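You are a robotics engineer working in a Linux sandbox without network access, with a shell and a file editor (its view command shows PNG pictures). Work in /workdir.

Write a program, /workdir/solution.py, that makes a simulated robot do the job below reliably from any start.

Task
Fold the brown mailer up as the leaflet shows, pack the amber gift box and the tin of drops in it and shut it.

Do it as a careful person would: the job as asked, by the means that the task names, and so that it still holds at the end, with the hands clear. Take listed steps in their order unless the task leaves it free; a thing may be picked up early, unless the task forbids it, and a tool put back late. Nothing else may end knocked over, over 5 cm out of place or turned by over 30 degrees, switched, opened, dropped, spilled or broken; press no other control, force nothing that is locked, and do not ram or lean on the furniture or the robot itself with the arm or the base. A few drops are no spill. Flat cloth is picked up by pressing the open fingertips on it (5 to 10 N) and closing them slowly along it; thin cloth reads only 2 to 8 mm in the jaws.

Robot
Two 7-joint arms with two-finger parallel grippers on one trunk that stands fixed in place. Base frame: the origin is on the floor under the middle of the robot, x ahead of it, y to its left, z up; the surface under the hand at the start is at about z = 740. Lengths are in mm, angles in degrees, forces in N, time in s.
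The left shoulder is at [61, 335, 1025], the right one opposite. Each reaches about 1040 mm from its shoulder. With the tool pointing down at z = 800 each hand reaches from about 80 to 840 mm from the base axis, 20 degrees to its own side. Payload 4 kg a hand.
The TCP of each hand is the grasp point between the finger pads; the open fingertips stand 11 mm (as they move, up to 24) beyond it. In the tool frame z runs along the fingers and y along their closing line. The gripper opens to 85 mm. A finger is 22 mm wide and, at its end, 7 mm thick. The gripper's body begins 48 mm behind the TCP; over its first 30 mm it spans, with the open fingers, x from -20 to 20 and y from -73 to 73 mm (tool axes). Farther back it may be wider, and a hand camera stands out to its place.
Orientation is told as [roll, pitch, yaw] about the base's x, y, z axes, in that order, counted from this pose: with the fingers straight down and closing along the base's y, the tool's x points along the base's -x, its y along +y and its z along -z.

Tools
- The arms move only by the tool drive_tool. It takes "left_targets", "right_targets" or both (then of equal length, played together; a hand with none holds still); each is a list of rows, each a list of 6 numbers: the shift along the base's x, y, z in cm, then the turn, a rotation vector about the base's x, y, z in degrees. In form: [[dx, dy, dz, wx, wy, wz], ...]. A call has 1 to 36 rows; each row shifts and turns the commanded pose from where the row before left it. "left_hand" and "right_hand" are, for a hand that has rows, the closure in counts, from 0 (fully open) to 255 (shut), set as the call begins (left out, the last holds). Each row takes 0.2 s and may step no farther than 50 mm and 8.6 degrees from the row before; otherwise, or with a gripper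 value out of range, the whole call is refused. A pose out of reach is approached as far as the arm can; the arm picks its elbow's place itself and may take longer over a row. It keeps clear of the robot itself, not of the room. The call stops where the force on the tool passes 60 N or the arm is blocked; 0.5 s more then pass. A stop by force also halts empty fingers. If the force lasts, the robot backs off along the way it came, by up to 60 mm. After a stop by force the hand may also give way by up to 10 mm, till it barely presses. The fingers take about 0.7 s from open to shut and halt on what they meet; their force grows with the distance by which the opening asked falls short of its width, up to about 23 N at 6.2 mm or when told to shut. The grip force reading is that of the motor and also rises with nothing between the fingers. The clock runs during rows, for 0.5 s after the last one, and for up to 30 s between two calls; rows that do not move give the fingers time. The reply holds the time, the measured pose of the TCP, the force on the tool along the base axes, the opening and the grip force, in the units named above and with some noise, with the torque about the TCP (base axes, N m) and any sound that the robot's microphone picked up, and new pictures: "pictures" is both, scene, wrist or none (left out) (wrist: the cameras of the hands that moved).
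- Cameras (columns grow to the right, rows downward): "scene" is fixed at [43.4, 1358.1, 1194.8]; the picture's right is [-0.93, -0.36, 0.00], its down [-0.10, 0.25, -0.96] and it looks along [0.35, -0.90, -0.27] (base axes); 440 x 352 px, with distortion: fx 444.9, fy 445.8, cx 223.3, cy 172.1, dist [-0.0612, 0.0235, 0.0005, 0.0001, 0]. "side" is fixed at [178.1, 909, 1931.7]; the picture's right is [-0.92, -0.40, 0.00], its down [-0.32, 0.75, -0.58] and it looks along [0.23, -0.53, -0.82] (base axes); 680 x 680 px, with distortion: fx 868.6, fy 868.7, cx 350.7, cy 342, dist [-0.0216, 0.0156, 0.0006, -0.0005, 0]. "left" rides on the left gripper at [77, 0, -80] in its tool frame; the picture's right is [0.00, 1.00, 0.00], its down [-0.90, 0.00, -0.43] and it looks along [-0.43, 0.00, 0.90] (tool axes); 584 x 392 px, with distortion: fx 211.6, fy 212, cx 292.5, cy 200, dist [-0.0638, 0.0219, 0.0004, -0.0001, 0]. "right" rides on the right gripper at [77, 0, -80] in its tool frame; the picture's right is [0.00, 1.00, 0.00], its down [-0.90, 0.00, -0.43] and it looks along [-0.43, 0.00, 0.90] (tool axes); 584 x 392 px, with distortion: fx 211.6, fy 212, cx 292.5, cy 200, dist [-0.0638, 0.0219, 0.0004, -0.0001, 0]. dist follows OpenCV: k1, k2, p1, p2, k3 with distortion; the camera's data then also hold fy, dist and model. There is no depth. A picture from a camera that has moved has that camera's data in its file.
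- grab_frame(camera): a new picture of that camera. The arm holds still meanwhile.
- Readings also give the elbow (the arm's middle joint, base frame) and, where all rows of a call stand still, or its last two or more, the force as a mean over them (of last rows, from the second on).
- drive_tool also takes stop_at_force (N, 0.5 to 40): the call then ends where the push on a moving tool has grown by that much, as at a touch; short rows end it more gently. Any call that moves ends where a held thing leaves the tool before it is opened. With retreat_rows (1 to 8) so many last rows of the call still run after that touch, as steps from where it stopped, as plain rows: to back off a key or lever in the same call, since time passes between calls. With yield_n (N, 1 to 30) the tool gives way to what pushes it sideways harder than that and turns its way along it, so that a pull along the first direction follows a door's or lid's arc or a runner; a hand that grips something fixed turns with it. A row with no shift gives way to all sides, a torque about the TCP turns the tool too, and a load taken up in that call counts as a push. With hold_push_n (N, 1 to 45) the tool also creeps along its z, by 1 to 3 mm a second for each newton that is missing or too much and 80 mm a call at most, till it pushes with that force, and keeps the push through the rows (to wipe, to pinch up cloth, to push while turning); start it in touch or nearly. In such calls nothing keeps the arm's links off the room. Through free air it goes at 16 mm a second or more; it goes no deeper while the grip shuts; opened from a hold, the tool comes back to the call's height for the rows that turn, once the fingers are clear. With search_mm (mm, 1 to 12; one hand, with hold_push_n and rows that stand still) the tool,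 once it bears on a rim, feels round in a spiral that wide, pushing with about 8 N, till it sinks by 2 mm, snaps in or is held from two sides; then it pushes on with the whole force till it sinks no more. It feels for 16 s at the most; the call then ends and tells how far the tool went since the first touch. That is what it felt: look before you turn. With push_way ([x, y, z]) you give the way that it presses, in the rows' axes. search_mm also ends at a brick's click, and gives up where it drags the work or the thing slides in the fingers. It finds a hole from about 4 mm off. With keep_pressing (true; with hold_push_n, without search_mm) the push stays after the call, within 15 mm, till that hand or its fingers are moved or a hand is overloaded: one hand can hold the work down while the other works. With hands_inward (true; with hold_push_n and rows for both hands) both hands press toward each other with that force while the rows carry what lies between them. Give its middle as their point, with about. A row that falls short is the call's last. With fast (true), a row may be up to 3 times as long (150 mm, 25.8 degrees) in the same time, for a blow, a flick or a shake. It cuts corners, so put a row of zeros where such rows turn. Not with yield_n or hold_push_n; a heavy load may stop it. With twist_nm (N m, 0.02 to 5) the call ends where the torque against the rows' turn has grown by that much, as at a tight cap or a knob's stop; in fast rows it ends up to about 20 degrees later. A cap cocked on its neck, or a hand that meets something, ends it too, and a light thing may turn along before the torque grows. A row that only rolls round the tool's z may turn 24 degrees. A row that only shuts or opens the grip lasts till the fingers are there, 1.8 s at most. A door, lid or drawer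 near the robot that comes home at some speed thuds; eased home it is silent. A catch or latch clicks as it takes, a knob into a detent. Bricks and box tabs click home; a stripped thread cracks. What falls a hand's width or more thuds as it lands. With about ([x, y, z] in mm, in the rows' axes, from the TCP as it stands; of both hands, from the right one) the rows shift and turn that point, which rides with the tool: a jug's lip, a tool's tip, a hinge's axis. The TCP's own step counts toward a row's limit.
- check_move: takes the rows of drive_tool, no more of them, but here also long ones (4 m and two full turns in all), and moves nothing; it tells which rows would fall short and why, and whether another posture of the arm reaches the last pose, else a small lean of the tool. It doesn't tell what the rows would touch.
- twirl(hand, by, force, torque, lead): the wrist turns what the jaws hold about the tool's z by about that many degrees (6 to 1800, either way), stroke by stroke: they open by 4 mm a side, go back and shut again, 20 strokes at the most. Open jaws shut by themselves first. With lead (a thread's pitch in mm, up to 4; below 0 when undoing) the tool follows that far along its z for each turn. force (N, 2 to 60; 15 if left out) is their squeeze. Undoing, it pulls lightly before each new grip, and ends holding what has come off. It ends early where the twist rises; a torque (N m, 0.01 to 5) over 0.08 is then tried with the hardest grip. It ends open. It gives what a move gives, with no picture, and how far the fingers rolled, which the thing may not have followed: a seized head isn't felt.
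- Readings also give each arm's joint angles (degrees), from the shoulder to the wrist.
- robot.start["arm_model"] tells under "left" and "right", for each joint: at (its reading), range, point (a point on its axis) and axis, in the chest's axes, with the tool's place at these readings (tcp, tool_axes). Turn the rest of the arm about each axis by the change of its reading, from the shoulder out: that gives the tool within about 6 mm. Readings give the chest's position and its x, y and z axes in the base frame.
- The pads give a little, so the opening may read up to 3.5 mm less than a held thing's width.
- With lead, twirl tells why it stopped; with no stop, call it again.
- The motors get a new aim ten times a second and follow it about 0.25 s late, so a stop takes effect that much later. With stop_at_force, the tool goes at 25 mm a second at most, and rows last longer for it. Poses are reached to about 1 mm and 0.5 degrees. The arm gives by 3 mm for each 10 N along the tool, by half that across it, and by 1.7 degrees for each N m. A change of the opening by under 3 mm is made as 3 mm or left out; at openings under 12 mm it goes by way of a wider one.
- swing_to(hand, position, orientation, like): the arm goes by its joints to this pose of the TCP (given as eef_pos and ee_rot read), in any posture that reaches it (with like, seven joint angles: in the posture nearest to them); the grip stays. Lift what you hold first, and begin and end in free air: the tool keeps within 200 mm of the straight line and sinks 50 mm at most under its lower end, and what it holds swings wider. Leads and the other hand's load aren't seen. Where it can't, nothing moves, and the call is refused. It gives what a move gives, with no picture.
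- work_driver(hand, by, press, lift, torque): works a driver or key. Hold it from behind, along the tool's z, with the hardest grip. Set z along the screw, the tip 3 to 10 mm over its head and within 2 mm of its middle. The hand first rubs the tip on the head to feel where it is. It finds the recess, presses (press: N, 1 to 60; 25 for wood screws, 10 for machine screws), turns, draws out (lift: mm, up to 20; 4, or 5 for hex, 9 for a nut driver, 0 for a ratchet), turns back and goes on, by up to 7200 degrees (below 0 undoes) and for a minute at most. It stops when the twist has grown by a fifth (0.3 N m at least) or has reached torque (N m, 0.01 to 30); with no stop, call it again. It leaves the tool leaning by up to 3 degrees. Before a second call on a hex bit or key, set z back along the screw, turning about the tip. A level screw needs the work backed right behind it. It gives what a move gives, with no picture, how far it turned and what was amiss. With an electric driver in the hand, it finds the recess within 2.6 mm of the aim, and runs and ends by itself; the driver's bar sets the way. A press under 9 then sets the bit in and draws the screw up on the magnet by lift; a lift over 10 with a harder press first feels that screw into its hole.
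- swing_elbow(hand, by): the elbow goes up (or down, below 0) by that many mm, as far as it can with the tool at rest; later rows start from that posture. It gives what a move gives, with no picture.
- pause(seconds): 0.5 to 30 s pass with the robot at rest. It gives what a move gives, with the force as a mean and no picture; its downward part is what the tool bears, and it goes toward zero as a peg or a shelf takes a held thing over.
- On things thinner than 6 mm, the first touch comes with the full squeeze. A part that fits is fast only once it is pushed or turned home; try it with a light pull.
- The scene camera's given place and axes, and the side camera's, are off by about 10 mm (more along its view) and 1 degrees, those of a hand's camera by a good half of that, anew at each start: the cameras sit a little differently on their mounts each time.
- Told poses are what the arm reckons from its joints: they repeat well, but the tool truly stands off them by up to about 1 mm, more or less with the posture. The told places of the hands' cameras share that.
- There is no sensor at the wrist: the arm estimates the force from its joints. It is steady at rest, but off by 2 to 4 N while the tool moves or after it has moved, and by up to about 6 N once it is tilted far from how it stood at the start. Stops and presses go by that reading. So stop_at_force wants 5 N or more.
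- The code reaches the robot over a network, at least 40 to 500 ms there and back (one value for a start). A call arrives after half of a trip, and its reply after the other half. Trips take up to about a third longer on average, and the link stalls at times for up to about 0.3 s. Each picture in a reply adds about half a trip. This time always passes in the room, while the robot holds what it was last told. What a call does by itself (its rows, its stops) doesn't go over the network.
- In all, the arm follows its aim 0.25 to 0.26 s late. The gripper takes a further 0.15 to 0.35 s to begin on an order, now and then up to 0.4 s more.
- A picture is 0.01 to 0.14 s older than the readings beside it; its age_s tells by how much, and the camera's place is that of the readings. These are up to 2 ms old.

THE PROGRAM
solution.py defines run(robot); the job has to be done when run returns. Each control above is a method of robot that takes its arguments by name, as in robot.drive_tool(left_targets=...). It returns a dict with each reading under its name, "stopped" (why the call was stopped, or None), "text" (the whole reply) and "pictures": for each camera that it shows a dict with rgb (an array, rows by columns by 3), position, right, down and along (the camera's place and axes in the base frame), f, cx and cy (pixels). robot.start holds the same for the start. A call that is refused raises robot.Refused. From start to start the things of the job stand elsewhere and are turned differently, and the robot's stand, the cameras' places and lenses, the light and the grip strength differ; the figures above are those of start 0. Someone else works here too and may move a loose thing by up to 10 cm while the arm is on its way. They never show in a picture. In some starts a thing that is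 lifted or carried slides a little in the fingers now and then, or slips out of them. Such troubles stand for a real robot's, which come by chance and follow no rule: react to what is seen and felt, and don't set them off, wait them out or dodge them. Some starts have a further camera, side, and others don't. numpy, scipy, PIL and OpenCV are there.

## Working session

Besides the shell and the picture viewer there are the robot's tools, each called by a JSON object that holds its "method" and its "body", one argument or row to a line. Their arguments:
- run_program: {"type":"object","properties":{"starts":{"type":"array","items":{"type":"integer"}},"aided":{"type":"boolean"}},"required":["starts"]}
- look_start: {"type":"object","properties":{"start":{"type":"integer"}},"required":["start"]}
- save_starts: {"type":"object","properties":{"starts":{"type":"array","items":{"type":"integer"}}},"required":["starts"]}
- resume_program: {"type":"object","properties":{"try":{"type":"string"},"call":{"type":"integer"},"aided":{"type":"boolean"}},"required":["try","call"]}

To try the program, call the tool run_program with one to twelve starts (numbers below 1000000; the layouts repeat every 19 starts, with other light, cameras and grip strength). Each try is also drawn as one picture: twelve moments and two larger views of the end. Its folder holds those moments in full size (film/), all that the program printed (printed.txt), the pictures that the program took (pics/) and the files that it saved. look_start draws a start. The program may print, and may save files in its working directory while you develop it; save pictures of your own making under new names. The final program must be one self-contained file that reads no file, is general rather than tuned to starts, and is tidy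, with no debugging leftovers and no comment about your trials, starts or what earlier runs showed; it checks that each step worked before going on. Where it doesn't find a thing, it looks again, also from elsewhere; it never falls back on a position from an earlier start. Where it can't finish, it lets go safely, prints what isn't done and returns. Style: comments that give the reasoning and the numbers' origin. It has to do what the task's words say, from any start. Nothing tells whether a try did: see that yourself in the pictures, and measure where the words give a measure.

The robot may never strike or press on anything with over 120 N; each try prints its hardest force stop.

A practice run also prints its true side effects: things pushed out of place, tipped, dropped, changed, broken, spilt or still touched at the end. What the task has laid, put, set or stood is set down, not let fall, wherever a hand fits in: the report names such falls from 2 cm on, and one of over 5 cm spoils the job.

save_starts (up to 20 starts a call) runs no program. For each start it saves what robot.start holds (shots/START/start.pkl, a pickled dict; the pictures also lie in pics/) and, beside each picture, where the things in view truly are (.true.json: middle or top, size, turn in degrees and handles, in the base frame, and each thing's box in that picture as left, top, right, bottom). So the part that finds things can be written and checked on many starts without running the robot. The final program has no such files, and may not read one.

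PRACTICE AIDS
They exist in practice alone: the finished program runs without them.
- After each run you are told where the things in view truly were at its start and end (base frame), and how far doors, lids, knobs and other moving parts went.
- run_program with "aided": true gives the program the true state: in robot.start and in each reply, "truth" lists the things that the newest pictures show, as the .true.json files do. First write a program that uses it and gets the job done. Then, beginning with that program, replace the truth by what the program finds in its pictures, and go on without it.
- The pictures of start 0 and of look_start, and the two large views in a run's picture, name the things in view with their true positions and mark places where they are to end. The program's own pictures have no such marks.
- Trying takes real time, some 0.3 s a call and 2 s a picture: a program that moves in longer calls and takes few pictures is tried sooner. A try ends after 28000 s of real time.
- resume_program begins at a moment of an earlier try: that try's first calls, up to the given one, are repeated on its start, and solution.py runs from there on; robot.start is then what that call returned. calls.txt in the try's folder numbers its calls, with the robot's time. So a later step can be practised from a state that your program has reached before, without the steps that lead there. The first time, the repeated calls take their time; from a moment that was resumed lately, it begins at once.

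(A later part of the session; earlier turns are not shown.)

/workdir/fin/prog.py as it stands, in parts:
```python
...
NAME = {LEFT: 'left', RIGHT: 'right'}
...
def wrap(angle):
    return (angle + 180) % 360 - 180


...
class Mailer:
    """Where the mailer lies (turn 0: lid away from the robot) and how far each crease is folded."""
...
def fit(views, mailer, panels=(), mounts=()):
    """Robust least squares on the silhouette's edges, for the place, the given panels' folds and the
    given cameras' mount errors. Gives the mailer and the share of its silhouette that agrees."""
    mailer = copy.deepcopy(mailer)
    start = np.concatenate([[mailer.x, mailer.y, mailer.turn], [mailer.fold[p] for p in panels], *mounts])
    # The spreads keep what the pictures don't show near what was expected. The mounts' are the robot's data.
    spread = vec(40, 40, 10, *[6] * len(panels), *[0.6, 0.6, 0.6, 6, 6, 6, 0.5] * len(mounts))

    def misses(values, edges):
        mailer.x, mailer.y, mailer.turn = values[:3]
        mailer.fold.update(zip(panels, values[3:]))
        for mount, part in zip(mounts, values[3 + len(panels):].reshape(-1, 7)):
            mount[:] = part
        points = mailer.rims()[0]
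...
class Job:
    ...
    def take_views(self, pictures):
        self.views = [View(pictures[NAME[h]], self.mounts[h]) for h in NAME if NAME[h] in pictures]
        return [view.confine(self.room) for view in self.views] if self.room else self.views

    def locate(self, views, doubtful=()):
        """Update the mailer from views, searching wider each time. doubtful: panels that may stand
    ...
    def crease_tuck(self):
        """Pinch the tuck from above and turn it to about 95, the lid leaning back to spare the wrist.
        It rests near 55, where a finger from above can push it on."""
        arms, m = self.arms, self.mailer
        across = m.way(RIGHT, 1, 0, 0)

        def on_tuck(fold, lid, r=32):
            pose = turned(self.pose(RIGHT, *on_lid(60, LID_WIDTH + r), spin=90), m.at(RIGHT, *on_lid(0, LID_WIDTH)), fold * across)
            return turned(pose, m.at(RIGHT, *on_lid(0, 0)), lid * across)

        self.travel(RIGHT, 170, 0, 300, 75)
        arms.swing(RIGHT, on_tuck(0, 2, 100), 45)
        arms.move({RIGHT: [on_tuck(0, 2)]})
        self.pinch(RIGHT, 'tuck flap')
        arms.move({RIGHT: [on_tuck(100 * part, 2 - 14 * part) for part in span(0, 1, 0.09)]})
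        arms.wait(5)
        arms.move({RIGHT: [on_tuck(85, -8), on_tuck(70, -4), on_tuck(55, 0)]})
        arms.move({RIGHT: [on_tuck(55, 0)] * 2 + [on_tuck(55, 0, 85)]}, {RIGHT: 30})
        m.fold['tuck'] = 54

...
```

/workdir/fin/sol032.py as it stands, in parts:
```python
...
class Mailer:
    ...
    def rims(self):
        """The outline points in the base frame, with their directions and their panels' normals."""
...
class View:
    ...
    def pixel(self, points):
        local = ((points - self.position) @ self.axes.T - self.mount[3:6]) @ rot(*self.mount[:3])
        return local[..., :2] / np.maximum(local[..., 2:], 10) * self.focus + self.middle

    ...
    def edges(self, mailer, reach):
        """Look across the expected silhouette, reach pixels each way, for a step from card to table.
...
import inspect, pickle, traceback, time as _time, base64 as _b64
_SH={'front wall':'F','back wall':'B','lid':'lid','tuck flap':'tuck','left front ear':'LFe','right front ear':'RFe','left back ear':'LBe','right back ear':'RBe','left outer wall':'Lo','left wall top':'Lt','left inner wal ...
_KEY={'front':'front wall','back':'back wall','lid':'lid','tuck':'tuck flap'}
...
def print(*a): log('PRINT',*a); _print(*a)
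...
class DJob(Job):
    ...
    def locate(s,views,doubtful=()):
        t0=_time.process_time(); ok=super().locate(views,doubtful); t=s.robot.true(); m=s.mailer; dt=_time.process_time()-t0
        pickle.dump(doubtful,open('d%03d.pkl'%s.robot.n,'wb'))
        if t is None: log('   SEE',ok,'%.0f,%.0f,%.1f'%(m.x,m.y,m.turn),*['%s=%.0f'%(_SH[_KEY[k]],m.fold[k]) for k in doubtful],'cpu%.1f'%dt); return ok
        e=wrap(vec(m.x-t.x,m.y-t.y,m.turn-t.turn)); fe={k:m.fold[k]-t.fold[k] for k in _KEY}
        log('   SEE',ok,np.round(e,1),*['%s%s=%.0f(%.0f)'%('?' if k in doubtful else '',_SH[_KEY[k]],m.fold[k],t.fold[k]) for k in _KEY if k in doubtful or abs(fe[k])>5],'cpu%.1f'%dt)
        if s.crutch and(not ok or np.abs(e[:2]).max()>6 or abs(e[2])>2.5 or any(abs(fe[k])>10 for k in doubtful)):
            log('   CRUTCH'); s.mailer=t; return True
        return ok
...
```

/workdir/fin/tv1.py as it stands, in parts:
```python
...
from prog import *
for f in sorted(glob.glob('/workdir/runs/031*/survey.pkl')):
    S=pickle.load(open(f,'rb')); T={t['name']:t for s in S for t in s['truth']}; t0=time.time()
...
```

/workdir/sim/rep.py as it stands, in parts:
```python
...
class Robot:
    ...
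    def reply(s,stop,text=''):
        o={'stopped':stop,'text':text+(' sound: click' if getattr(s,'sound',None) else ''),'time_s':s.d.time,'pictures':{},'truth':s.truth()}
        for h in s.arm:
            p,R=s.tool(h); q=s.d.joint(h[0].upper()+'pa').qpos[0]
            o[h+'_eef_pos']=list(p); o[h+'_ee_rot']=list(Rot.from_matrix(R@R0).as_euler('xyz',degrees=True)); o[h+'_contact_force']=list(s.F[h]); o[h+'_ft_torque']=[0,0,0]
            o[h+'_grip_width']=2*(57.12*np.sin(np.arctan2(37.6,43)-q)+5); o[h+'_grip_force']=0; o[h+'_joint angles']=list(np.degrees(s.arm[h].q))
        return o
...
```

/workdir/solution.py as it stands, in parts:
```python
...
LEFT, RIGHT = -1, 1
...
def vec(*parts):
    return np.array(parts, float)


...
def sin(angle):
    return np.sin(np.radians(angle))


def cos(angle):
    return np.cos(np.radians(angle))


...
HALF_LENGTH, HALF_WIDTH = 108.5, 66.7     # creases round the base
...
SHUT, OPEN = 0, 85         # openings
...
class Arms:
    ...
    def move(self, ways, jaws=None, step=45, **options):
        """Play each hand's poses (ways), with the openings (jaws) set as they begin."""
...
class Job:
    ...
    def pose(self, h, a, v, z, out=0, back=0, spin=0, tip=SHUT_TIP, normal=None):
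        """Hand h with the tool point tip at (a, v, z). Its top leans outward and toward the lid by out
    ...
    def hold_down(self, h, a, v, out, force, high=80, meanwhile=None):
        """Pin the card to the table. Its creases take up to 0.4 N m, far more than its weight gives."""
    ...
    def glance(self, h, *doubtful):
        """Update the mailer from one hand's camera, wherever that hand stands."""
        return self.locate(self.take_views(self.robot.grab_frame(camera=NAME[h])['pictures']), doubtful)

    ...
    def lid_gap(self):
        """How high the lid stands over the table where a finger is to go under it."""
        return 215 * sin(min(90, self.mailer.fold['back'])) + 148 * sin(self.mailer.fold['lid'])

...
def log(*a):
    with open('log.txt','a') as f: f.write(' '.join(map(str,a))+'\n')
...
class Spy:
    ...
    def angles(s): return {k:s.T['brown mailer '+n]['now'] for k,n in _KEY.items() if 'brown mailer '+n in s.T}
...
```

{"method": "resume_program", "body": {
  "try": "032_start38",
  "call": 30,
  "aided": true
}}

```text
start 38: the program ran to its end; ended at 103 s after 21 calls; force stops 0; side effects: gift mailer is still touched; picture: runs/033_start38/film.png
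truly, at the start (base frame, mm): brown mailer middle [480.0, 166.0, 741.0], turned -58.0 degrees; amber gift box middle [483.0, 561.0, 751.0], turned 50.0 degrees; brown mailer inside top [483.0, 168.0, 743.0], turned -58.0 degrees; tin of drops middle [533.0, -177.0, 750.0], turned 60.0 degrees; brown mailer right front ear middle [467.0, -1.0, 741.0], turned to -0.0 degrees (shut 90.0, open 0.0); brown mailer front wall middle [395.0, 113.0, 741.0], turned to 0.0 degrees (shut 90.0, open 0.0); brown mailer right outer wall middle [555.0, 45.0, 741.0], turned to 0.0 degrees (shut 90.0, open 0.0); brown mailer right wall top middle [575.0, 13.0, 741.0], turned to 0.0 degrees (shut 90.0, open 0.0); brown mailer right inner wall middle [595.0, -18.0, 741.0], turned to 0.0 degrees (shut 90.0, open 0.0); brown mailer left front ear middle [324.0, 228.0, 741.0], turned to -0.0 degrees (shut 90.0, open 0.0); brown mailer left back ear middle [493.0, 333.0, 741.0], turned to 0.0 degrees (shut 90.0, open 0.0); brown mailer left inner wall middle [365.0, 350.0, 741.0], turned to 0.0 degrees (shut 90.0, open 0.0); brown mailer right back ear middle [636.0, 104.0, 741.0], turned to 0.0 degrees (shut 90.0, open 0.0); brown mailer left outer wall middle [405.0, 287.0, 741.0], turned to 0.0 degrees (shut 90.0, open 0.0); brown mailer back wall middle [565.0, 219.0, 741.0], turned to -0.0 degrees (shut 90.0, open 0.0); brown mailer left wall top middle [385.0, 318.0, 741.0], turned to 0.0 degrees (shut 90.0, open 0.0)
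truly, at the end (base frame, mm): brown mailer middle [415.0, 46.0, 741.0], turned -90.0 degrees; amber gift box middle [483.0, 561.0, 751.0], turned 50.0 degrees; brown mailer inside top [419.0, 46.0, 743.0], turned -90.0 degrees; tin of drops middle [550.0, -386.0, 750.0], turned 61.0 degrees; brown mailer front wall middle [314.0, 46.0, 742.0], turned to 0.0 degrees (shut 90.0, open 0.0); brown mailer back wall middle [515.0, 47.0, 741.0], turned to -0.0 degrees (shut 90.0, open 0.0); brown mailer left outer wall middle [414.0, 189.0, 742.0], turned to 0.0 degrees (shut 90.0, open 0.0); brown mailer right outer wall middle [415.0, -96.0, 742.0], turned to 0.0 degrees (shut 90.0, open 0.0); brown mailer left back ear middle [513.0, 181.0, 742.0], turned to 0.1 degrees (shut 90.0, open 0.0); brown mailer left front ear middle [315.0, 181.0, 742.0], turned to 0.0 degrees (shut 90.0, open 0.0); brown mailer left wall top middle [414.0, 226.0, 742.0], turned to -0.1 degrees (shut 90.0, open 0.0); brown mailer right back ear middle [514.0, -88.0, 742.0], turned to 0.0 degrees (shut 90.0, open 0.0); brown mailer right front ear middle [316.0, -89.0, 742.0], turned to 0.0 degrees (shut 90.0, open 0.0); brown mailer right wall top middle [415.0, -134.0, 742.0], turned to -0.1 degrees (shut 90.0, open 0.0); brown mailer lid middle [614.0, 47.0, 742.0], turned to 0.2 degrees (shut 90.0, open 0.0); brown mailer left inner wall middle [414.0, 263.0, 742.0], turned to 0.1 degrees (shut 90.0, open 0.0)
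truly, parts that move: brown mailer right front ear turns from 90 (shut) to 0 (open) degrees: -0 at the start, -0 to -0 on the way, 0 at the end; brown mailer front wall turns from 90 (shut) to 0 (open) degrees: 0 at the start, 0 to 0 on the way, 0 at the end; brown mailer right outer wall turns from 90 (shut) to 0 (open) degrees: 0 at the start, 0 to 0 on the way, 0 at the end; brown mailer right wall top turns from 90 (shut) to 0 (open) degrees: 0 at the start, -0.1 to 0 on the way, -0.1 at the end; brown mailer right inner wall turns from 90 (shut) to 0 (open) degrees: 0 at the start, 0 to 0.1 on the way, 0.1 at the end; brown mailer left front ear turns from 90 (shut) to 0 (open) degrees: -0 at the start, -0 to -0 on the way, 0 at the end; brown mailer left back ear turns from 90 (shut) to 0 (open) degrees: 0 at the start, 0 to 0.1 on the way, 0.1 at the end; brown mailer left inner wall turns from 90 (shut) to 0 (open) degrees: 0 at the start, 0 to 0.1 on the way, 0.1 at the end
EXCEPTION
```

```bash
cd /workdir; grep -E "^      " runs/033_start38/log.txt
```

```text
       up B 0.0 lid -0.0 Lw 0.1 [0.6, -1.7, -1.7] [ 0.8 -0.4  1.7]
       down B 0.0 lid -0.0 Lw 0.1 [0.1, -0.6, -0.3] [ 0.7 -0.1  0.9]
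       bite0 B 0.0 lid -0.0 Lw 0.1 [-0.2, -0.7, -0.6] [0.4 0.2 1.1]
       bite3 B 0.1 lid -0.0 Lw 0.1 [2.7, -0.9, -0.9] [1.8 0.8 0.8]
       bite5 B 0.4 lid 0.1 Lw 0.2 [5.1, -0.5, -1.1] [3.8 1.3 2. ]
       bite7 B 0.4 lid 0.2 Lw 0.2 [7.1, 0.6, -1.2] [5.6 2.  2. ]
       bite9 B 0.5 lid 0.4 Lw 0.3 [9.7, 1.3, -1.5] [7.  2.7 3.3]
       f1 B 1.2 lid 0.8 Lw 0.7 [8.9, 1.6, -1.3] [6.9 2.8 3.1]
       f2 B 1.7 lid 1.3 Lw 1.0 [9.0, 2.4, -1.1] [7.  2.6 2.9]
       f4 B 2.7 lid 2.6 Lw 1.9 [9.0, 2.2, -0.5] [6.8 2.7 3.2]
       f7 B 4.3 lid 4.5 Lw 3.2 [10.3, 1.7, -0.5] [7.  3.  3.6]
       f10 B 5.6 lid 6.5 Lw 4.5 [9.4, 2.4, 0.4] [7.4 3.3 3.7]
       f14 B 7.6 lid 9.4 Lw 6.3 [11.0, 1.6, 0.9] [7.  3.2 4.8]
       f18 B 9.5 lid 11.9 Lw 8.4 [10.0, 2.6, 1.2] [7.  3.4 4.5]
       f26 B -0.0 lid 0.2 Lw 0.2 [0.0, -0.3, -0.1] [ 0.9 -0.2  0.2]
       f34 B -0.0 lid 0.2 Lw 0.2 [-1.1, -0.2, -0.6] [-0.  -0.2  0.8]
       f42 B -0.0 lid 0.2 Lw 0.2 [-0.9, 0.1, -1.6] [ 0.2 -0.1  0.9]
       end B -0.0 lid 0.2 Lw 0.2 [-0.1, -0.5, -1.0] [-0.  -0.4  0.9]
         ~~~~~~^^
```

```bash
cd /workdir; cat > fin/x1.py <<'E'

def _lift(self):
    arms=self.arms
    def at_edge(fold, bite, z=-1):
        r = 180 - 0.95 * bite
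        return self.pose(LEFT, 132 - 0.32 * bite, HALF_WIDTH + r * cos(fold), r * sin(fold) + z, spin=19, tip=(11, 0, 24))
    def st(t):
        A=self.robot.angles(); log('      ',t,'B %.1f lid %.1f Lw %.1f'%(A['back'],A['lid'],A['wing',LEFT]),arms.reply['left_contact_force'],np.round(vec(*arms.reply['left_eef_pos'])-arms.aim[LEFT][:3],1))
    self.hold_down(RIGHT, -10, 0, 12, 30, meanwhile={LEFT: [at_edge(0, -7, 60)]})
    for bite in (13,):
        arms.move({LEFT: [at_edge(0, -7, 30)]}, {LEFT: SHUT}); st('up')
        arms.move({LEFT: [at_edge(0, -7,-2.5)]}, step=15); st('down')
        for b in (0,7,13): arms.move({LEFT: [at_edge(0, b,-2.5-.35*b)]}); st('bite%d'%b)
        for f,b in ((2,0),(4,0),(7,1),(10,2),(15,4),(20,6),(26,6),(34,4),(42,2)):
            arms.move({LEFT:[at_edge(f,bite+b,-6)]}); st('f%d'%f)
        arms.move({LEFT: [at_edge(34, bite + 1), at_edge(26, bite), at_edge(20, 4), at_edge(16, 0), at_edge(14, -10),
                              self.pose(LEFT, 190, 230, 90, spin=19), self.pose(LEFT, 200, 120, 170, spin=19)]}); st('end')
        self.glance(LEFT,'back'); log('      ',self.mailer.fold['back'],self.mailer.fold['lid'],self.lid_gap())
    raise ValueError
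Job.lift_lid=_lift
E
./mkd 1 2 032_start38 2; cat fin/x1.py >> solution.py
```

```text
resume at call 30
```

{"method": "resume_program", "body": {
  "try": "032_start38",
  "call": 30,
  "aided": true
}}

```text
start 38: the program ran to its end; ended at 101 s after 19 calls; force stops 0; side effects: gift mailer is still touched; picture: runs/034_start38/film.png
truly, at the start (base frame, mm): brown mailer middle [480.0, 166.0, 741.0], turned -58.0 degrees; amber gift box middle [483.0, 561.0, 751.0], turned 50.0 degrees; brown mailer inside top [483.0, 168.0, 743.0], turned -58.0 degrees; tin of drops middle [533.0, -177.0, 750.0], turned 60.0 degrees; brown mailer right front ear middle [467.0, -1.0, 741.0], turned to -0.0 degrees (shut 90.0, open 0.0); brown mailer front wall middle [395.0, 113.0, 741.0], turned to 0.0 degrees (shut 90.0, open 0.0); brown mailer right outer wall middle [555.0, 45.0, 741.0], turned to 0.0 degrees (shut 90.0, open 0.0); brown mailer right wall top middle [575.0, 13.0, 741.0], turned to 0.0 degrees (shut 90.0, open 0.0); brown mailer right inner wall middle [595.0, -18.0, 741.0], turned to 0.0 degrees (shut 90.0, open 0.0); brown mailer left front ear middle [324.0, 228.0, 741.0], turned to -0.0 degrees (shut 90.0, open 0.0); brown mailer left back ear middle [493.0, 333.0, 741.0], turned to 0.0 degrees (shut 90.0, open 0.0); brown mailer left inner wall middle [365.0, 350.0, 741.0], turned to 0.0 degrees (shut 90.0, open 0.0); brown mailer right back ear middle [636.0, 104.0, 741.0], turned to 0.0 degrees (shut 90.0, open 0.0); brown mailer left outer wall middle [405.0, 287.0, 741.0], turned to 0.0 degrees (shut 90.0, open 0.0); brown mailer back wall middle [565.0, 219.0, 741.0], turned to -0.0 degrees (shut 90.0,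 open 0.0); brown mailer left wall top middle [385.0, 318.0, 741.0], turned to 0.0 degrees (shut 90.0, open 0.0)
truly, at the end (base frame, mm): brown mailer middle [413.0, 46.0, 741.0], turned -89.0 degrees; amber gift box middle [483.0, 561.0, 751.0], turned 50.0 degrees; brown mailer inside top [417.0, 46.0, 743.0], turned -89.0 degrees; tin of drops middle [550.0, -386.0, 750.0], turned 61.0 degrees; brown mailer back wall middle [514.0, 47.0, 741.0], turned to -0.0 degrees (shut 90.0, open 0.0); brown mailer front wall middle [313.0, 45.0, 742.0], turned to 0.0 degrees (shut 90.0, open 0.0); brown mailer left outer wall middle [411.0, 189.0, 742.0], turned to 0.0 degrees (shut 90.0, open 0.0); brown mailer right outer wall middle [414.0, -96.0, 742.0], turned to 0.1 degrees (shut 90.0, open 0.0); brown mailer left back ear middle [511.0, 182.0, 742.0], turned to 0.1 degrees (shut 90.0, open 0.0); brown mailer left front ear middle [312.0, 180.0, 742.0], turned to 0.0 degrees (shut 90.0, open 0.0); brown mailer left wall top middle [411.0, 226.0, 742.0], turned to -0.1 degrees (shut 90.0, open 0.0); brown mailer right back ear middle [514.0, -88.0, 742.0], turned to 0.0 degrees (shut 90.0, open 0.0); brown mailer right front ear middle [315.0, -90.0, 742.0], turned to 0.0 degrees (shut 90.0, open 0.0); brown mailer right wall top middle [415.0, -134.0, 742.0], turned to -0.1 degrees (shut 90.0, open 0.0); brown mailer lid middle [611.0, 48.0, 752.0], turned to 9.6 degrees (shut 90.0, open 0.0); brown mailer left inner wall middle [411.0, 263.0, 742.0], turned to 0.1 degrees (shut 90.0, open 0.0)
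truly, parts that move: brown mailer right front ear turns from 90 (shut) to 0 (open) degrees: -0 at the start, -0 to -0 on the way, 0 at the end; brown mailer front wall turns from 90 (shut) to 0 (open) degrees: 0 at the start, 0 to 0 on the way, 0 at the end; brown mailer right outer wall turns from 90 (shut) to 0 (open) degrees: 0 at the start, 0 to 0.1 on the way, 0.1 at the end; brown mailer right wall top turns from 90 (shut) to 0 (open) degrees: 0 at the start, -0.1 to 0 on the way, -0.1 at the end; brown mailer right inner wall turns from 90 (shut) to 0 (open) degrees: 0 at the start, 0 to 0.1 on the way, 0.1 at the end; brown mailer left front ear turns from 90 (shut) to 0 (open) degrees: -0 at the start, -0 to -0 on the way, 0 at the end; brown mailer left back ear turns from 90 (shut) to 0 (open) degrees: 0 at the start, 0 to 0.1 on the way, 0.1 at the end; brown mailer left inner wall turns from 90 (shut) to 0 (open) degrees: 0 at the start, 0 to 0.1 on the way, 0.1 at the end
EXCEPTION
```

```bash
cd /workdir; grep -E "^      |SEE|@" runs/034_start38/log.txt
```

```text
31 [78] hold_down:615 @415,46,0   w0.0/0.0
       up B 0.0 lid -0.0 Lw 0.1 [0.6, -1.7, -1.7] [ 0.8 -0.4  1.7]
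       down B 0.0 lid -0.0 Lw 0.1 [-0.2, -0.3, 1.4] [ 0.  -0.2  1.8]
       bite0 B 0.0 lid -0.0 Lw 0.1 [1.1, 0.2, 2.0] [1.3 0.6 1.9]
       bite7 B 0.0 lid -0.0 Lw -0.0 [6.3, 1.6, 3.4] [5.5 2.2 4.5]
       bite13 B 0.0 lid -0.0 Lw -0.0 [14.8, 2.9, 2.3] [10.8  4.1  6.8]
       f2 B 0.4 lid 0.6 Lw 0.7 [13.7, 3.8, -1.8] [8.6 5.5 2.2]
       f4 B 1.6 lid 2.0 Lw 1.6 [13.7, 4.2, -1.8] [8.8 5.5 3.7]
       f7 B 2.6 lid 4.4 Lw 2.8 [13.0, 5.1, -1.0] [9.4 6.  3.6]
       f10 B 3.5 lid 7.4 Lw 4.2 [14.6, 6.5, 0.9] [10.2  6.3  4.6]
       f15 B 4.5 lid 12.9 Lw 6.6 [15.3, 6.4, 2.2] [10.7  7.   5.7]
       f20 B 1.6 lid 23.1 Lw 13.3 [14.8, 7.1, 3.7] [10.1  7.2  5.9]
       f26 B -0.0 lid 33.8 Lw 16.4 [9.6, 7.5, 3.9] [6.3 6.8 4.8]
       f34 B 3.3 lid 39.1 Lw 18.3 [5.9, 3.6, 2.5] [3.9 4.2 2.2]
       f42 B -0.0 lid 9.6 Lw 3.1 [-0.2, 0.0, -0.5] [0.1 0.3 0.3]
       end B -0.0 lid 9.6 Lw 3.1 [0.0, 0.0, -1.7] [ 0.1 -0.2  0.8]
   SEE True [-1.  -0.2 -0.5] ?B=2(-0) cpu0.1
       1.5624891318288625 7.518756802373793 25.228359345253608
         ~~~~~~^^
```

```bash
cd /workdir; awk -F'|' '{print $1,$7,$8}' runs/032_start38/jl.txt | sed -n 1,70p | cut -c1-110; cat sim/ks.py; cat sim/kt.py
```

```text
1 [45, 24, -2, 87, 1, 70, 133] [181, -215, 1411]
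2 [47, 6, 28, 109, -2, 56, -8] [96, -301, 1443]
3 [47, 6, 28, 109, -1, 56, -8] [96, -301, 1443]
4 [-15, 26, -21, 85, -11, 68, 85] [237, -383, 1403]
5 [-16, 14, -40, 88, 9, 82, 136] [148, -363, 1435]
6 [-8, 26, -38, 87, 17, 73, 128] [242, -362, 1403]
7 [11, 36, -22, 81, 24, 73, 51] [303, -287, 1366]
8 [12, 38, -22, 82, 25, 71, 50] [310, -285, 1360]
9 [13, 44, -20, 88, 29, 59, 45] [347, -269, 1327]
10 [14, 47, -18, 89, 30, 55, 44] [359, -263, 1314]
11 [14, 50, -17, 90, 31, 52, 42] [372, -255, 1297]
12 [14, 50, -17, 90, 31, 52, 42] [372, -256, 1297]
13 [-10, 46, -18, 97, 36, 46, 61] [353, -389, 1321]
14 [-10, 46, -17, 97, 36, 45, 60] [358, -387, 1317]
15 [-10, 47, -17, 97, 36, 44, 60] [362, -387, 1312]
16 [-10, 47, -17, 97, 36, 44, 60] [363, -387, 1312]
17 [-12, 39, -21, 93, 31, 55, 66] [313, -391, 1355]
18 [10, 37, -46, 74, 26, 80, 105] [309, -293, 1362]
19 [16, 59, -33, 63, 31, 66, 81] [405, -235, 1247]
20 [17, 61, -32, 65, 32, 62, 80] [414, -230, 1230]
21 [17, 62, -32, 65, 32, 61, 80] [416, -229, 1225]
22 [5, 40, -28, 119, 39, 28, 68] [329, -313, 1348]
23 [1, 36, -34, 118, 34, 35, 72] [305, -333, 1367]
24 [-21, 30, -72, 98, 30, 74, 102] [250, -414, 1391]
25 [-7, 43, -47, 109, 43, 47, 67] [342, -373, 1334]
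26 [-4, 47, -43, 110, 47, 42, 63] [363, -361, 1316]
27 [-4, 48, -41, 111, 49, 41, 62] [367, -356, 1312]
28 [-2, 44, -40, 118, 51, 35, 56] [350, -348, 1329]
29 [-6, 40, -45, 117, 45, 41, 62] [328, -365, 1347]
30 [-23, 40, -85, 97, 40, 81, 92] [298, -445, 1353]
31 [7, 64, -66, 98, 66, 53, 86] [434, -294, 1214]
32 [8, 65, -64, 98, 68, 51, 85] [438, -289, 1206]
33 [8, 65, -64, 98, 68, 51, 85] [437, -290, 1207]
34 [7, 65, -64, 99, 68, 51, 85] [437, -290, 1207]
35 [7, 65, -64, 99, 68, 51, 85] [437, -290, 1207]
36 [7, 65, -64, 99, 68, 51, 85] [437, -290, 1207]
37 [7, 65, -64, 99, 68, 51, 85] [437, -290, 1207]
38 [7, 65, -64, 99, 68, 51, 85] [437, -290, 1207]
40 [7, 65, -64, 99, 68, 51, 85] [437, -290, 1207]
41 [7, 65, -64, 99, 68, 51, 85] [437, -290, 1207]
42 [7, 65, -64, 99, 68, 51, 85] [437, -290, 1207]
43 [7, 65, -64, 99, 68, 51, 85] [437, -290, 1207]
44 [7, 65, -64, 99, 68, 51, 85] [437, -290, 1207]
46 [7, 65, -64, 99, 68, 51, 85] [437, -290, 1207]
47 [7, 65, -64, 99, 68, 51, 85] [437, -290, 1207]
48 [7, 65, -64, 99, 68, 51, 85] [437, -290, 1207]
49 [7, 65, -64, 99, 68, 51, 85] [437, -290, 1207]
50 [7, 65, -64, 99, 68, 51, 85] [437, -290, 1207]
52 [7, 65, -64, 99, 68, 51, 85] [437, -290, 1207]
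53 [7, 65, -64, 99, 68, 51, 85] [437, -290, 1207]
54 [7, 65, -64, 99, 68, 51, 85] [437, -290, 1207]
55 [8, 65, -64, 99, 68, 50, 85] [437, -289, 1208]
56 [7, 65, -64, 98, 68, 50, 85] [437, -291, 1207]
57 [6, 62, -67, 98, 64, 53, 87] [428, -299, 1227]
58 [-27, 60, -70, 120, 69, 46, 100] [379, -504, 1237]
59 [-26, 62, -67, 120, 72, 44, 98] [386, -500, 1229]
60 [-26, 62, -67, 120, 72, 44, 98] [386, -501, 1230]
61 [-26, 62, -67, 120, 72, 44, 98] [386, -501, 1230]
62 [-26, 62, -67, 120, 72, 44, 98] [386, -501, 1230]
63 [-26, 62, -67, 120, 72, 44, 98] [386, -501, 1230]
64 [-26, 62, -67, 120, 72, 44, 98] [386, -501, 1230]
65 [-29, 58, -73, 119, 63, 48, 103] [364, -508, 1256]
66 [-34, 51, -86, 113, 50, 60, 110] [322, -521, 1293]
67 [-34, 51, -86, 113, 50, 60, 110] [322, -521, 1293]
68 [-35, 50, -90, 111, 46, 63, 112] [313, -522, 1301]
"""per-stage feasibility"""
from kt import *
import collections
def rig(x,y,turn,wall):
    r,j,_,_=walk(5,wall,900,200,0); j.mailer=Mailer(x,y,turn); j.room=P.Room(); j.arms.windbreak=wall; j.lane=y
    for h in NAME:
        q=leaning((x,y-h*200,1000),-h*20,0); j.arms.swing(h,q,10)
    r.msgs=[]; return r,j
def wings(j,h): j.mailer.fold['wing',h]=0; j.fold_wing(h)
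ST={'back':lambda j:j.fold_back_wall(),'front':lambda j:j.fold_front_wall(),'earL':lambda j:j.fold_ears(LEFT),'earR':lambda j:j.fold_ears(RIGHT),
 'sideL':lambda j:j.fold_side(LEFT),'sideR':lambda j:(j.latched.add(LEFT),j.fold_side(RIGHT)),'wingL':lambda j:wings(j,LEFT),'wingR':lambda j:wings(j,RIGHT),
 'shut':lambda j:(j.shut_lid(),j.is_shut())}
def ev(st,x,y,turn,wall,look=False):
    r,j=rig(x,y,turn,wall); r.verbose=look; ST[st](j)
    if look: j.look()
    return r.msgs
def code(msgs):
    t=' '.join(msgs); o=''
    f=[int(v) for v in re.findall(r'FAR(\d+)',t)]; w=[int(v) for v in re.findall(r'wall (-?\d+)',t)]; a=[int(v) for v in re.findall(r'arms (-?\d+)',t)]
    if f: o+='F%d'%min(99,max(f))
    js=set(re.findall(r'([lr]) j(\d)=',t)); o+=''.join(a_+b for a_,b in sorted(js))
    if w: o+='w%d'%min(w)
    if a: o+='a%d'%min(a)
    if 'inward' in t: o+='i'
    return o or '.'
if __name__=='__main__':
    if sys.argv[1]=='map':
        wall=int(sys.argv[2]); turn=int(sys.argv[3])
        for st in sys.argv[4:] or ST:
            print(st)
            for x in {'back':(370,410,440),'wingL':(490,525,560),'wingR':(490,525,560),'shut':(490,525,560)}.get(st,(470,500,530)):
                print('  ',x,*['%d:%-13s'%(y,code(ev(st,x,y,turn,wall))) for y in(-40,0,50,100,150,190)])
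    else:
        for st in sys.argv[4:]: print('==',st); ev(st,*map(int,sys.argv[1:4]),-525,look=True)
"""kinematic walk through the final program"""
import sys,os,pickle,json,glob,inspect; sys.path[:0]=['/workdir/sim','/workdir/fin']
import numpy as np, rep
from scipy.spatial.transform import Rotation as Rot
import prog as P
from prog import *
class R(rep.Robot):
    verbose=False
    def where(s):
        return '<'.join('%s:%d'%(f.function,f.lineno) for f in inspect.stack(0)[2:7] if f.filename.endswith('prog.py') and f.function not in('move','swing','set_jaws','until','<lambda>'))[:70]
    def chk(s,t0):
        if s.verbose:
            t=['%s sw%4.0f..%4.0f %-14s y%4.0f'%(h[0],a.sw[0],a.sw[-1],a.worst[1] if a.worst[0]<25 else '',a.ymin) for h,a in s.arm.items() if a.sw]
            if t and any(a.sw and (a.worst[0]<10 or a.ymin<-440 or min(a.sw)<-15) for a in s.arm.values()) or s.agap<25: print('%-36s'%s.where()[:36],' | '.join(t),'gap%d'%s.agap if s.agap<40 else '')
        n=s.notes(); s.calls+=1
        if n: s.msgs.append('%s %s'%(s.where(),n))
    def drive_tool(s,**k):
        t0=s.d.time; o=super().drive_tool(**k); s.d.time+=.8; s.chk(t0); return o
    def swing_to(s,hand,position,orientation,like):
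        a=s.arm[hand]; Rm=rep.rpy(*orientation); q0=a.q.copy(); like=np.array(like)
        a.set(like,np.array(position),Rm); a.note(np.array(position)); s.cmd[hand]=s.aim[hand]=(np.array(position),Rm); s.agap=min(s.agap,rep.armgap(*s.arm.values()))
        s.d.time+=1+np.degrees(np.abs(a.q-q0).max())/45; s.chk(0); return s.reply(None)
    def pause(s,seconds): s.d.time+=seconds; return s.reply(None)
    def grab_frame(s,camera): return s.reply(None)
def walk(n,wall=None,far=None,near=None,upto=99):
    T={}
    for f in glob.glob('/workdir/shots/%d/pics/*.true.json'%n):
        j=json.load(open(f)); 
        for t in (j if isinstance(j,list) else j['things']): T[t['name']]=t
    st=pickle.load(open('/workdir/shots/%d/start.pkl'%n,'rb'))
    r=R(); r.kin=True; r.msgs=[]; r.calls=0; r.wall=wall
    for h in('left','right'):
        p=np.array(st[h+'_eef_pos']); Rm=rep.rpy(*st[h+'_ee_rot']); r.cmd[h]=r.aim[h]=(p,Rm); r.arm[h].set(st[h+'_joint angles'],p,Rm); r.arm[h].reset()
    r.start=r.reply(None); t=T['brown mailer']; true=Mailer(*t['centre'][:2],wrap(t['yaw']+90))
    room=object.__new__(Room); room.near,room.far,room.right,room.left=near,far,wall,wall+1290
    P.search=lambda v,m,*a:true; P.fit=lambda v,m,*a,**k:(m,1); P.Room=lambda *a:room
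    class J(Job):
        def take_views(s,p): return []
        def locate(s,v,doubtful=()):
            if 'back' in doubtful and s.mailer.fold['back']==0: s.mailer.fold['back']=8
            return True
        def spot(s,item,views,near=None):
            t=T[item.name]; s.places.setdefault(item,vec(*t['centre'][:2],t['yaw'])); return True
        def inside(s,item): return vec(*item.place,0)
        def pinch(s,h,w): s.arms.set_jaws(h,SHUT,4)
        def check_held(s,i): pass
    class A(Arms):
        def opening(s,h): return 9
        def note(s,r): s.reply=r; s.clicks+=2
    P.Arms=A; j=J(r); ts=[]
    for what,act in j.steps()[:upto]:
        try: act()
        except Failed as e: r.msgs.append('FAILED %s: %s'%(what,e)); break
        ts.append(int(r.d.time))
    return r,j,ts,T
ROOMS=json.load(open('/workdir/sim/rooms.json')) if os.path.exists('/workdir/sim/rooms.json') else {}
if __name__=='__main__':
    for n in map(int,sys.argv[2:]):
        near,far,wall=ROOMS[str(n)]
        r,j,ts,T=walk(n,wall,far,near,int(sys.argv[1])); print('==',n,ROOMS[str(n)],ts,'calls',r.calls)
        for m in r.msgs:
            if re.search('FAIL|FAR|arms|inward|wall [-0-6]|j[1-6]',m): print('  ',m)
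```

```bash
cd /workdir; cat > fin/tv2.py <<'E'
import sys,glob,pickle,re,os; sys.path[:0]=['/workdir/fin']
import numpy as np, prog as P
from prog import *
KEY={'front':'front wall','back':'back wall','lid':'lid','tuck':'tuck flap'}
for h in NAME:
    for a,b in(('front ear','front ear'),('back ear','back ear'),('outer','outer wall'),('top','wall top'),('inner','inner wall'),('wing','lid wing')): KEY[a,h]=NAME[h]+' '+b
def sh(k): return k if isinstance(k,str) else 'LR'[k[1]>0]+''.join(w[0] for w in k[0].split())
def load(f):
    d=pickle.load(open(f,'rb')); s=d['state']; j=object.__new__(Job); j.mailer=Mailer(0,0); vars(j.mailer).update(s['mailer']); j.room=object.__new__(Room); vars(j.room).update(s['room'])
    j.lane,j.mounts,j.latched=s['lane'],s['mounts'],s['latched']; T=d['truth']; t=None
    if 'brown mailer' in T:
        b=T['brown mailer']; t=Mailer(*b['centre'][:2],wrap(b['yaw']+90)); t.fold.update({k:T['brown mailer '+n]['now'] for k,n in KEY.items() if 'brown mailer '+n in T})
    return j,d,t
def cases(pat):
    for f in sorted(glob.glob('/workdir/runs/'+pat+'/d*.pkl')):
        v=f.replace('/d','/v') if False else os.path.join(os.path.dirname(f),'v'+os.path.basename(f)[1:])
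        if os.path.exists(v): yield v,pickle.load(open(f,'rb'))
if __name__=='__main__':
    E=[]
    for v,dbt in cases(sys.argv[1]):
        j,d,t=load(v); views=j.take_views(d['pictures']); out=[]; pre=j.mailer
        for k in range(2):
            ok=j.locate(views,dbt if k==0 else ()); m=j.mailer; out.append(wrap(vec(m.x-t.x,m.y-t.y,m.turn-t.turn)))
        E.append(out)
        if np.abs(out[0][:2]).max()>2.5 or abs(out[0][2])>1 or not ok or np.abs(out[1]-out[0]).max()>1:
            print(v[-19:],d['where'],ok,np.round(wrap(vec(pre.x-t.x,pre.y-t.y,pre.turn-t.turn))),*np.round(out,1),*['%s=%.0f(%.0f)'%(sh(k),m.fold[k],t.fold[k]) for k in KEY if abs(m.fold[k]-t.fold[k])>4])
    print(len(E),np.sqrt((np.array(E)**2).mean(0)))
E
time python3 fin/tv2.py '032_*'
```

```text
32_start40/v115.pkl fold_front_wall:1047 True [-6.  3. -2.] [2.1 0.7 0.8] [0.5 0.6 0.4] Rbe=-20(-14)
32_start40/v130.pkl fold_front_wall:1047 True [ 1. -0. -1.] [1.2 3.5 0.3] [1.4 3.6 0.4] Rfe=-6(1)
32_start46/v097.pkl fold_front_wall:1047 True [-4.  2. -1.] [6.1 4.9 1.8] [3.6 4.9 1.2] Lbe=-21(-15) Rbe=-20(-15)
32_start46/v112.pkl fold_front_wall:1047 True [ 3.  0. -1.] [3.2 7.2 0.5] [3.6 7.2 0.6] Lbe=-22(-15)
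32_start49/v081.pkl fold_front_wall:1047 True [-12.  10.  -6.] [4.7 3.6 0.4] [ 2.5  3.2 -0.2] lid=12(8) tuck=-3(1) Rbe=-18(-14)
32_start49/v096.pkl fold_front_wall:1047 True [ 6.  1. -0.] [2.2 8.2 0.4] [2.6 8.2 0.5] tuck=-3(1) Lbe=-20(-16) Rfe=-6(1)
32_start52/v063.pkl fold_front_wall:1047 True [-5.  1. -1.] [4.1 2.2 1.9] [1.6 1.9 1.3] Rbe=-22(-15)
32_start52/v078.pkl fold_front_wall:1047 True [ 4. -1. -1.] [2.7 6.9 1. ] [2.9 7.  1.1] Lbe=-22(-15) Rfe=-4(1)
107 [[1.27896227 1.7281707  0.40264764]
 [1.07415554 1.72195068 0.35284597]]
real	0m23.431s
user	0m22.650s
sys	0m1.103s
```

```bash
cd /workdir; cat > fin/ov.py <<'E'
from tv2 import *
def overlay(v,dbt=(),scale=2):
    j,d,t=load(v); views=j.take_views(d['pictures']); j.locate(views,dbt); ims=[]
    for w in views:
        im=cv2.resize(np.dstack([w.blue,w.green,w.red]).clip(0,255).astype(np.uint8),None,fx=scale,fy=scale,interpolation=cv2.INTER_CUBIC)
        for m,c in((t,(0,255,0)),(j.mailer,(0,0,255))):
            if m is None: continue
            for p in w.pixel(m.rims()[0]): cv2.circle(im,tuple(int(x) for x in np.clip((p+.5)*scale-.5,-9999,9999)),1,c,-1)
        which,out,aim,_=w.edges(j.mailer,4)
        for p in aim: cv2.circle(im,tuple(int(x) for x in (p+.5)*scale-.5),1,(255,255,255),-1)
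        ims.append(im)
    return np.vstack(ims)
if __name__=='__main__':
    cv2.imwrite('/workdir/view/ov.png',overlay(sys.argv[1]))
E
cd fin; python3 ov.py ../runs/032_start46/v097.pkl
```

```text
(no output)
```

View /workdir/view/ov.png

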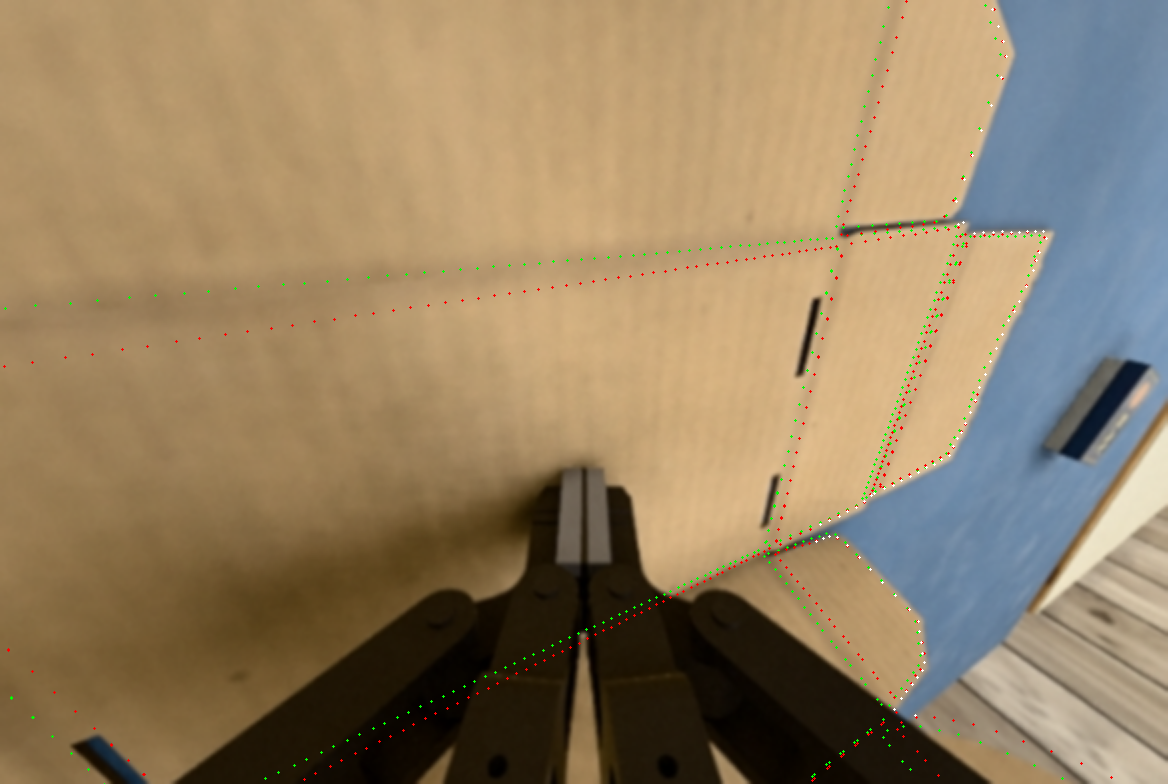

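```bash
cd /workdir; sed -n '/^8[5-9] /,/=== step 3/p' runs/032_start46/log.txt | cut -c1-170 | head -60; grep -c "front_wall:1035" runs/032_*/log.txt
```

```text
85 [208] drag:943 @497,43,-3  L14 w0.0/0.0
86 [209] drag:944    w0.0/0.0
87 [211] square_up:952    w0.0/0.0
   SEE True [-0.2  0.8  0.2] B=87(92) cpu0.1
   SPOT amb True 0.88 [601. 477. 156.] ([601.0, 475.0, 751.0], -24.0) cpu0.3
   SPOT tin True 0.96 [ 449. -384.    0.] ([450.0, -385.0, 750.0], 63.0) cpu0.0
88 [213] fold_front_wall:1035    w0.0/0.0
89 [215] fold_front_wall:1037/swing    w0.0/0.0
90 [219] fold_front_wall:1038/swing    w0.0/0.0
91 [223] fold_front_wall:1040 @514,40,-2 B=69 RBe=-11  w0.0/0.0
92 [225] fold_front_wall:1041    w0.0/0.0
93 [227] fold_front_wall:1042    w0.0/0.0
94 [229] hold_down:615  LBe=-12  w0.0/0.0
95 [230] hold_down:616  B=73 LBe=-15 RBe=-15 R10 w0.0/0.0
96 [232] hold_down:617   R37 w0.0/0.0
97 [232] fold_front_wall:1047/grab_    w-1.0/-1.0
   SEE True [6.1 4.9 1.8] LBe=-21(-15) RBe=-20(-15) cpu0.1
   CRUTCH
98 [237] fold_front_wall:1051   R37 w0.0/0.0
99 [243] fold_front_wall:1052/pause   R37 w0.0/0.0
100 [246] fold_front_wall:1053   R37 w0.0/0.0
101 [247] fold_front_wall:1054    w0.0/0.0
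102 [250] fold_until:741    w0.0/0.0
   SEE True [0.2 0.8 0.5] ?F=-0(0) cpu0.2
103 [252] fold_front_wall:1035    w0.0/0.0
104 [254] fold_front_wall:1037/swing    w0.0/0.0
105 [258] fold_front_wall:1038/swing    w0.0/0.0
106 [264] fold_front_wall:1040 @525,39,-1 B=69 RBe=-11  w0.0/0.0
107 [266] fold_front_wall:1041    w0.0/0.0
108 [268] fold_front_wall:1042    w0.0/0.0
109 [270] hold_down:615  LBe=-12  w0.0/0.0
110 [271] hold_down:616  F=17 B=73 RBe=-13 R13 w0.0/0.0
111 [273] hold_down:617  F=21 LBe=-15 R37 w0.0/0.0
112 [273] fold_front_wall:1047/grab_    w-1.0/-1.0
   SEE True [3.2 7.2 0.5] LBe=-21(-15) cpu0.1
   CRUTCH
113 [278] fold_front_wall:1051 @528,41,-1 F=144 LFe=-17 RFe=-17 L17 R34 w0.0/0.0
114 [284] fold_front_wall:1052/pause  F=147 LFe=-28 RFe=-28 L11 R34 w0.0/0.0
115 [288] fold_front_wall:1053  F=86 LFe=-12 RFe=-12 R35 w0.0/0.0
116 [289] fold_front_wall:1054    w0.0/0.0
117 [292] fold_until:741    w0.0/0.0
   SEE True [-0.   0.7 -0.4] ?F=87(86) cpu0.2
=== step 3 ears call 117
runs/032_start38/log.txt:0
runs/032_start40/log.txt:2
runs/032_start46/log.txt:2
runs/032_start49/log.txt:2
runs/032_start52/log.txt:2
runs/032_start53/log.txt:0
```

```bash
cd /workdir; for s in 40 49 52; do echo == $s; grep -B3 -A16 "front_wall:1035" runs/032_start$s/log.txt | grep -vE "SPOT|1035|1037|1038|1052|1054" | cut -c1-130; done; grep -l "front_wall" runs/0[12]*/log.txt runs/03[01]*/log.txt | head; cat runs/032_start*/printed.txt
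```

```text
== 40
   SEE True [-0.3 -0.8  0.1] cpu0.1
109 [242] fold_front_wall:1040 @519,39,-2 B=68 lid=8 RBe=-10  w0.0/0.0
110 [243] fold_front_wall:1041    w0.0/0.0
111 [246] fold_front_wall:1042    w0.0/0.0
112 [248] hold_down:615  LBe=-12  w0.0/0.0
113 [249] hold_down:616  B=72 RBe=-14 R13 w0.0/0.0
114 [251] hold_down:617   R37 w0.0/0.0
115 [251] fold_front_wall:1047/grab_    w-1.0/-1.0
   SEE True [2.1 0.7 0.8] RBe=-20(-14) cpu0.1
116 [255] fold_front_wall:1051   R37 w0.0/0.0
118 [264] fold_front_wall:1053   R37 w0.0/0.0
120 [267] fold_until:741    w0.0/0.0
   SEE True [ 0.3 -0.6  0.2] ?F=3(0) RFe=-6(1) cpu0.2
124 [280] fold_front_wall:1040 @531,37,-1 B=69 RBe=-10  w0.0/0.0
125 [281] fold_front_wall:1041    w0.0/0.0
126 [284] fold_front_wall:1042    w0.0/0.0
127 [287] hold_down:615    w0.0/0.0
128 [288] hold_down:616  F=15 B=72 R13 w0.0/0.0
129 [289] hold_down:617  F=20 RBe=-14 R37 w0.0/0.0
130 [289] fold_front_wall:1047/grab_    w-1.0/-1.0
   SEE True [1.2 3.5 0.3] RFe=-6(1) cpu0.1
131 [293] fold_front_wall:1051 @535,39,-1 F=144 LFe=-18 RFe=-18 L21 R34 w0.0/0.0
133 [302] fold_front_wall:1053  F=84 LFe=-9 RFe=-9 R35 w0.0/0.0
135 [306] fold_until:741    w0.0/0.0
   SEE True [ 0.5 -0.4 -0.4] ?F=85(84) cpu0.2
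== 49
   SEE True [ 1.5  0.1 -0.1] B=85(93) cpu0.1
75 [207] fold_front_wall:1040 @528,39,2 B=69 RBe=-11  w0.0/0.0
76 [209] fold_front_wall:1041    w0.0/0.0
77 [212] fold_front_wall:1042 @532,36,4   w0.0/0.0
78 [214] hold_down:615  LBe=-13  w0.0/0.0
79 [216] hold_down:616  B=72 RBe=-14 R12 w0.0/0.0
80 [218] hold_down:617   R37 w0.0/0.0
81 [218] fold_front_wall:1047/grab_    w-1.0/-1.0
   SEE True [4.7 3.6 0.4] cpu0.1
82 [224] fold_front_wall:1051   R37 w0.0/0.0
84 [233] fold_front_wall:1053   R36 w0.0/0.0
86 [239] fold_until:741    w0.0/0.0
   SEE True [ 1.5  0.4 -0.2] ?F=1(0) LFe=-6(0) RFe=-6(1) cpu0.2
90 [255] fold_front_wall:1040 @542,35,4   w0.0/0.0
91 [256] fold_front_wall:1041    w0.0/0.0
92 [258] fold_front_wall:1042 @538,35,4 RBe=-11  w0.0/0.0
93 [261] hold_down:615    w0.0/0.0
94 [262] hold_down:616  F=19 B=75 RBe=-14 R16 w0.0/0.0
95 [265] hold_down:617 @541,36,4 F=26 R36 w0.0/0.0
96 [265] fold_front_wall:1047/grab_    w-1.0/-1.0
   SEE True [2.2 8.2 0.4] RFe=-6(1) cpu0.1
   CRUTCH
97 [270] fold_front_wall:1051  F=144 LFe=-18 RFe=-18 L20 R34 w0.0/0.0
99 [279] fold_front_wall:1053  F=87 LFe=-14 RFe=-14 R34 w0.0/0.0
101 [284] fold_until:741    w0.0/0.0
== 52
   SEE True [-2.4 -1.2  0.3] cpu0.1
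57 [127] fold_front_wall:1040 @499,43,0 B=69 LBe=-13 RBe=-11  w0.0/0.0
58 [128] fold_front_wall:1041    w0.0/0.0
59 [130] fold_front_wall:1042    w0.0/0.0
60 [133] hold_down:615    w0.0/0.0
61 [134] hold_down:616  B=72 RBe=-15  w0.0/0.0
62 [135] hold_down:617   R38 w0.0/0.0
63 [135] fold_front_wall:1047/grab_    w-1.0/-1.0
   SEE True [4.1 2.2 1.9] RBe=-22(-15) cpu0.1
64 [139] fold_front_wall:1051   R38 w0.0/0.0
66 [149] fold_front_wall:1053   R35 w0.0/0.0
68 [152] fold_until:741    w0.0/0.0
   SEE True [-0.7 -1.5  0.3] ?F=0(0) LFe=-9(0) cpu0.2
72 [165] fold_front_wall:1040 @509,43,1 B=69 RBe=-11  w0.0/0.0
73 [167] fold_front_wall:1041    w0.0/0.0
74 [169] fold_front_wall:1042    w0.0/0.0
75 [171] hold_down:615    w0.0/0.0
76 [172] hold_down:616  F=17 B=74 RBe=-14 R10 w0.0/0.0
77 [174] hold_down:617  F=22 R37 w0.0/0.0
78 [174] fold_front_wall:1047/grab_    w-1.0/-1.0
   SEE True [2.7 6.9 1. ] LBe=-21(-15) cpu0.1
   CRUTCH
79 [178] fold_front_wall:1051  F=144 LFe=-18 RFe=-18 L18 R37 w0.0/0.0
81 [187] fold_front_wall:1053  F=86 LFe=-13 RFe=-13 R37 w0.0/0.0
83 [191] fold_until:741    w0.0/0.0
while letting go: stopped in row 4 (right hand): the arm was blocked (upper arm on something outside); the commanded pose is now the measured one
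Stopped: stopped in row 3 (right hand): the arm was blocked; the commanded pose is now the measured one.
done
packing the amber gift box: stopped in row 1 (left hand): the force on the tool changed by as much as was asked; the commanded pose now lies on the row's line, as far along as the tool got
done
packing the tin of drops: stopped in row 6 (right hand): the held thing left the tool; the commanded pose is now the measured one
done
done
folding the back wall: the left arm found no way to its pose
folding the back wall: the left arm found no way to its pose
Stopped: folding the back wall did not work.
```

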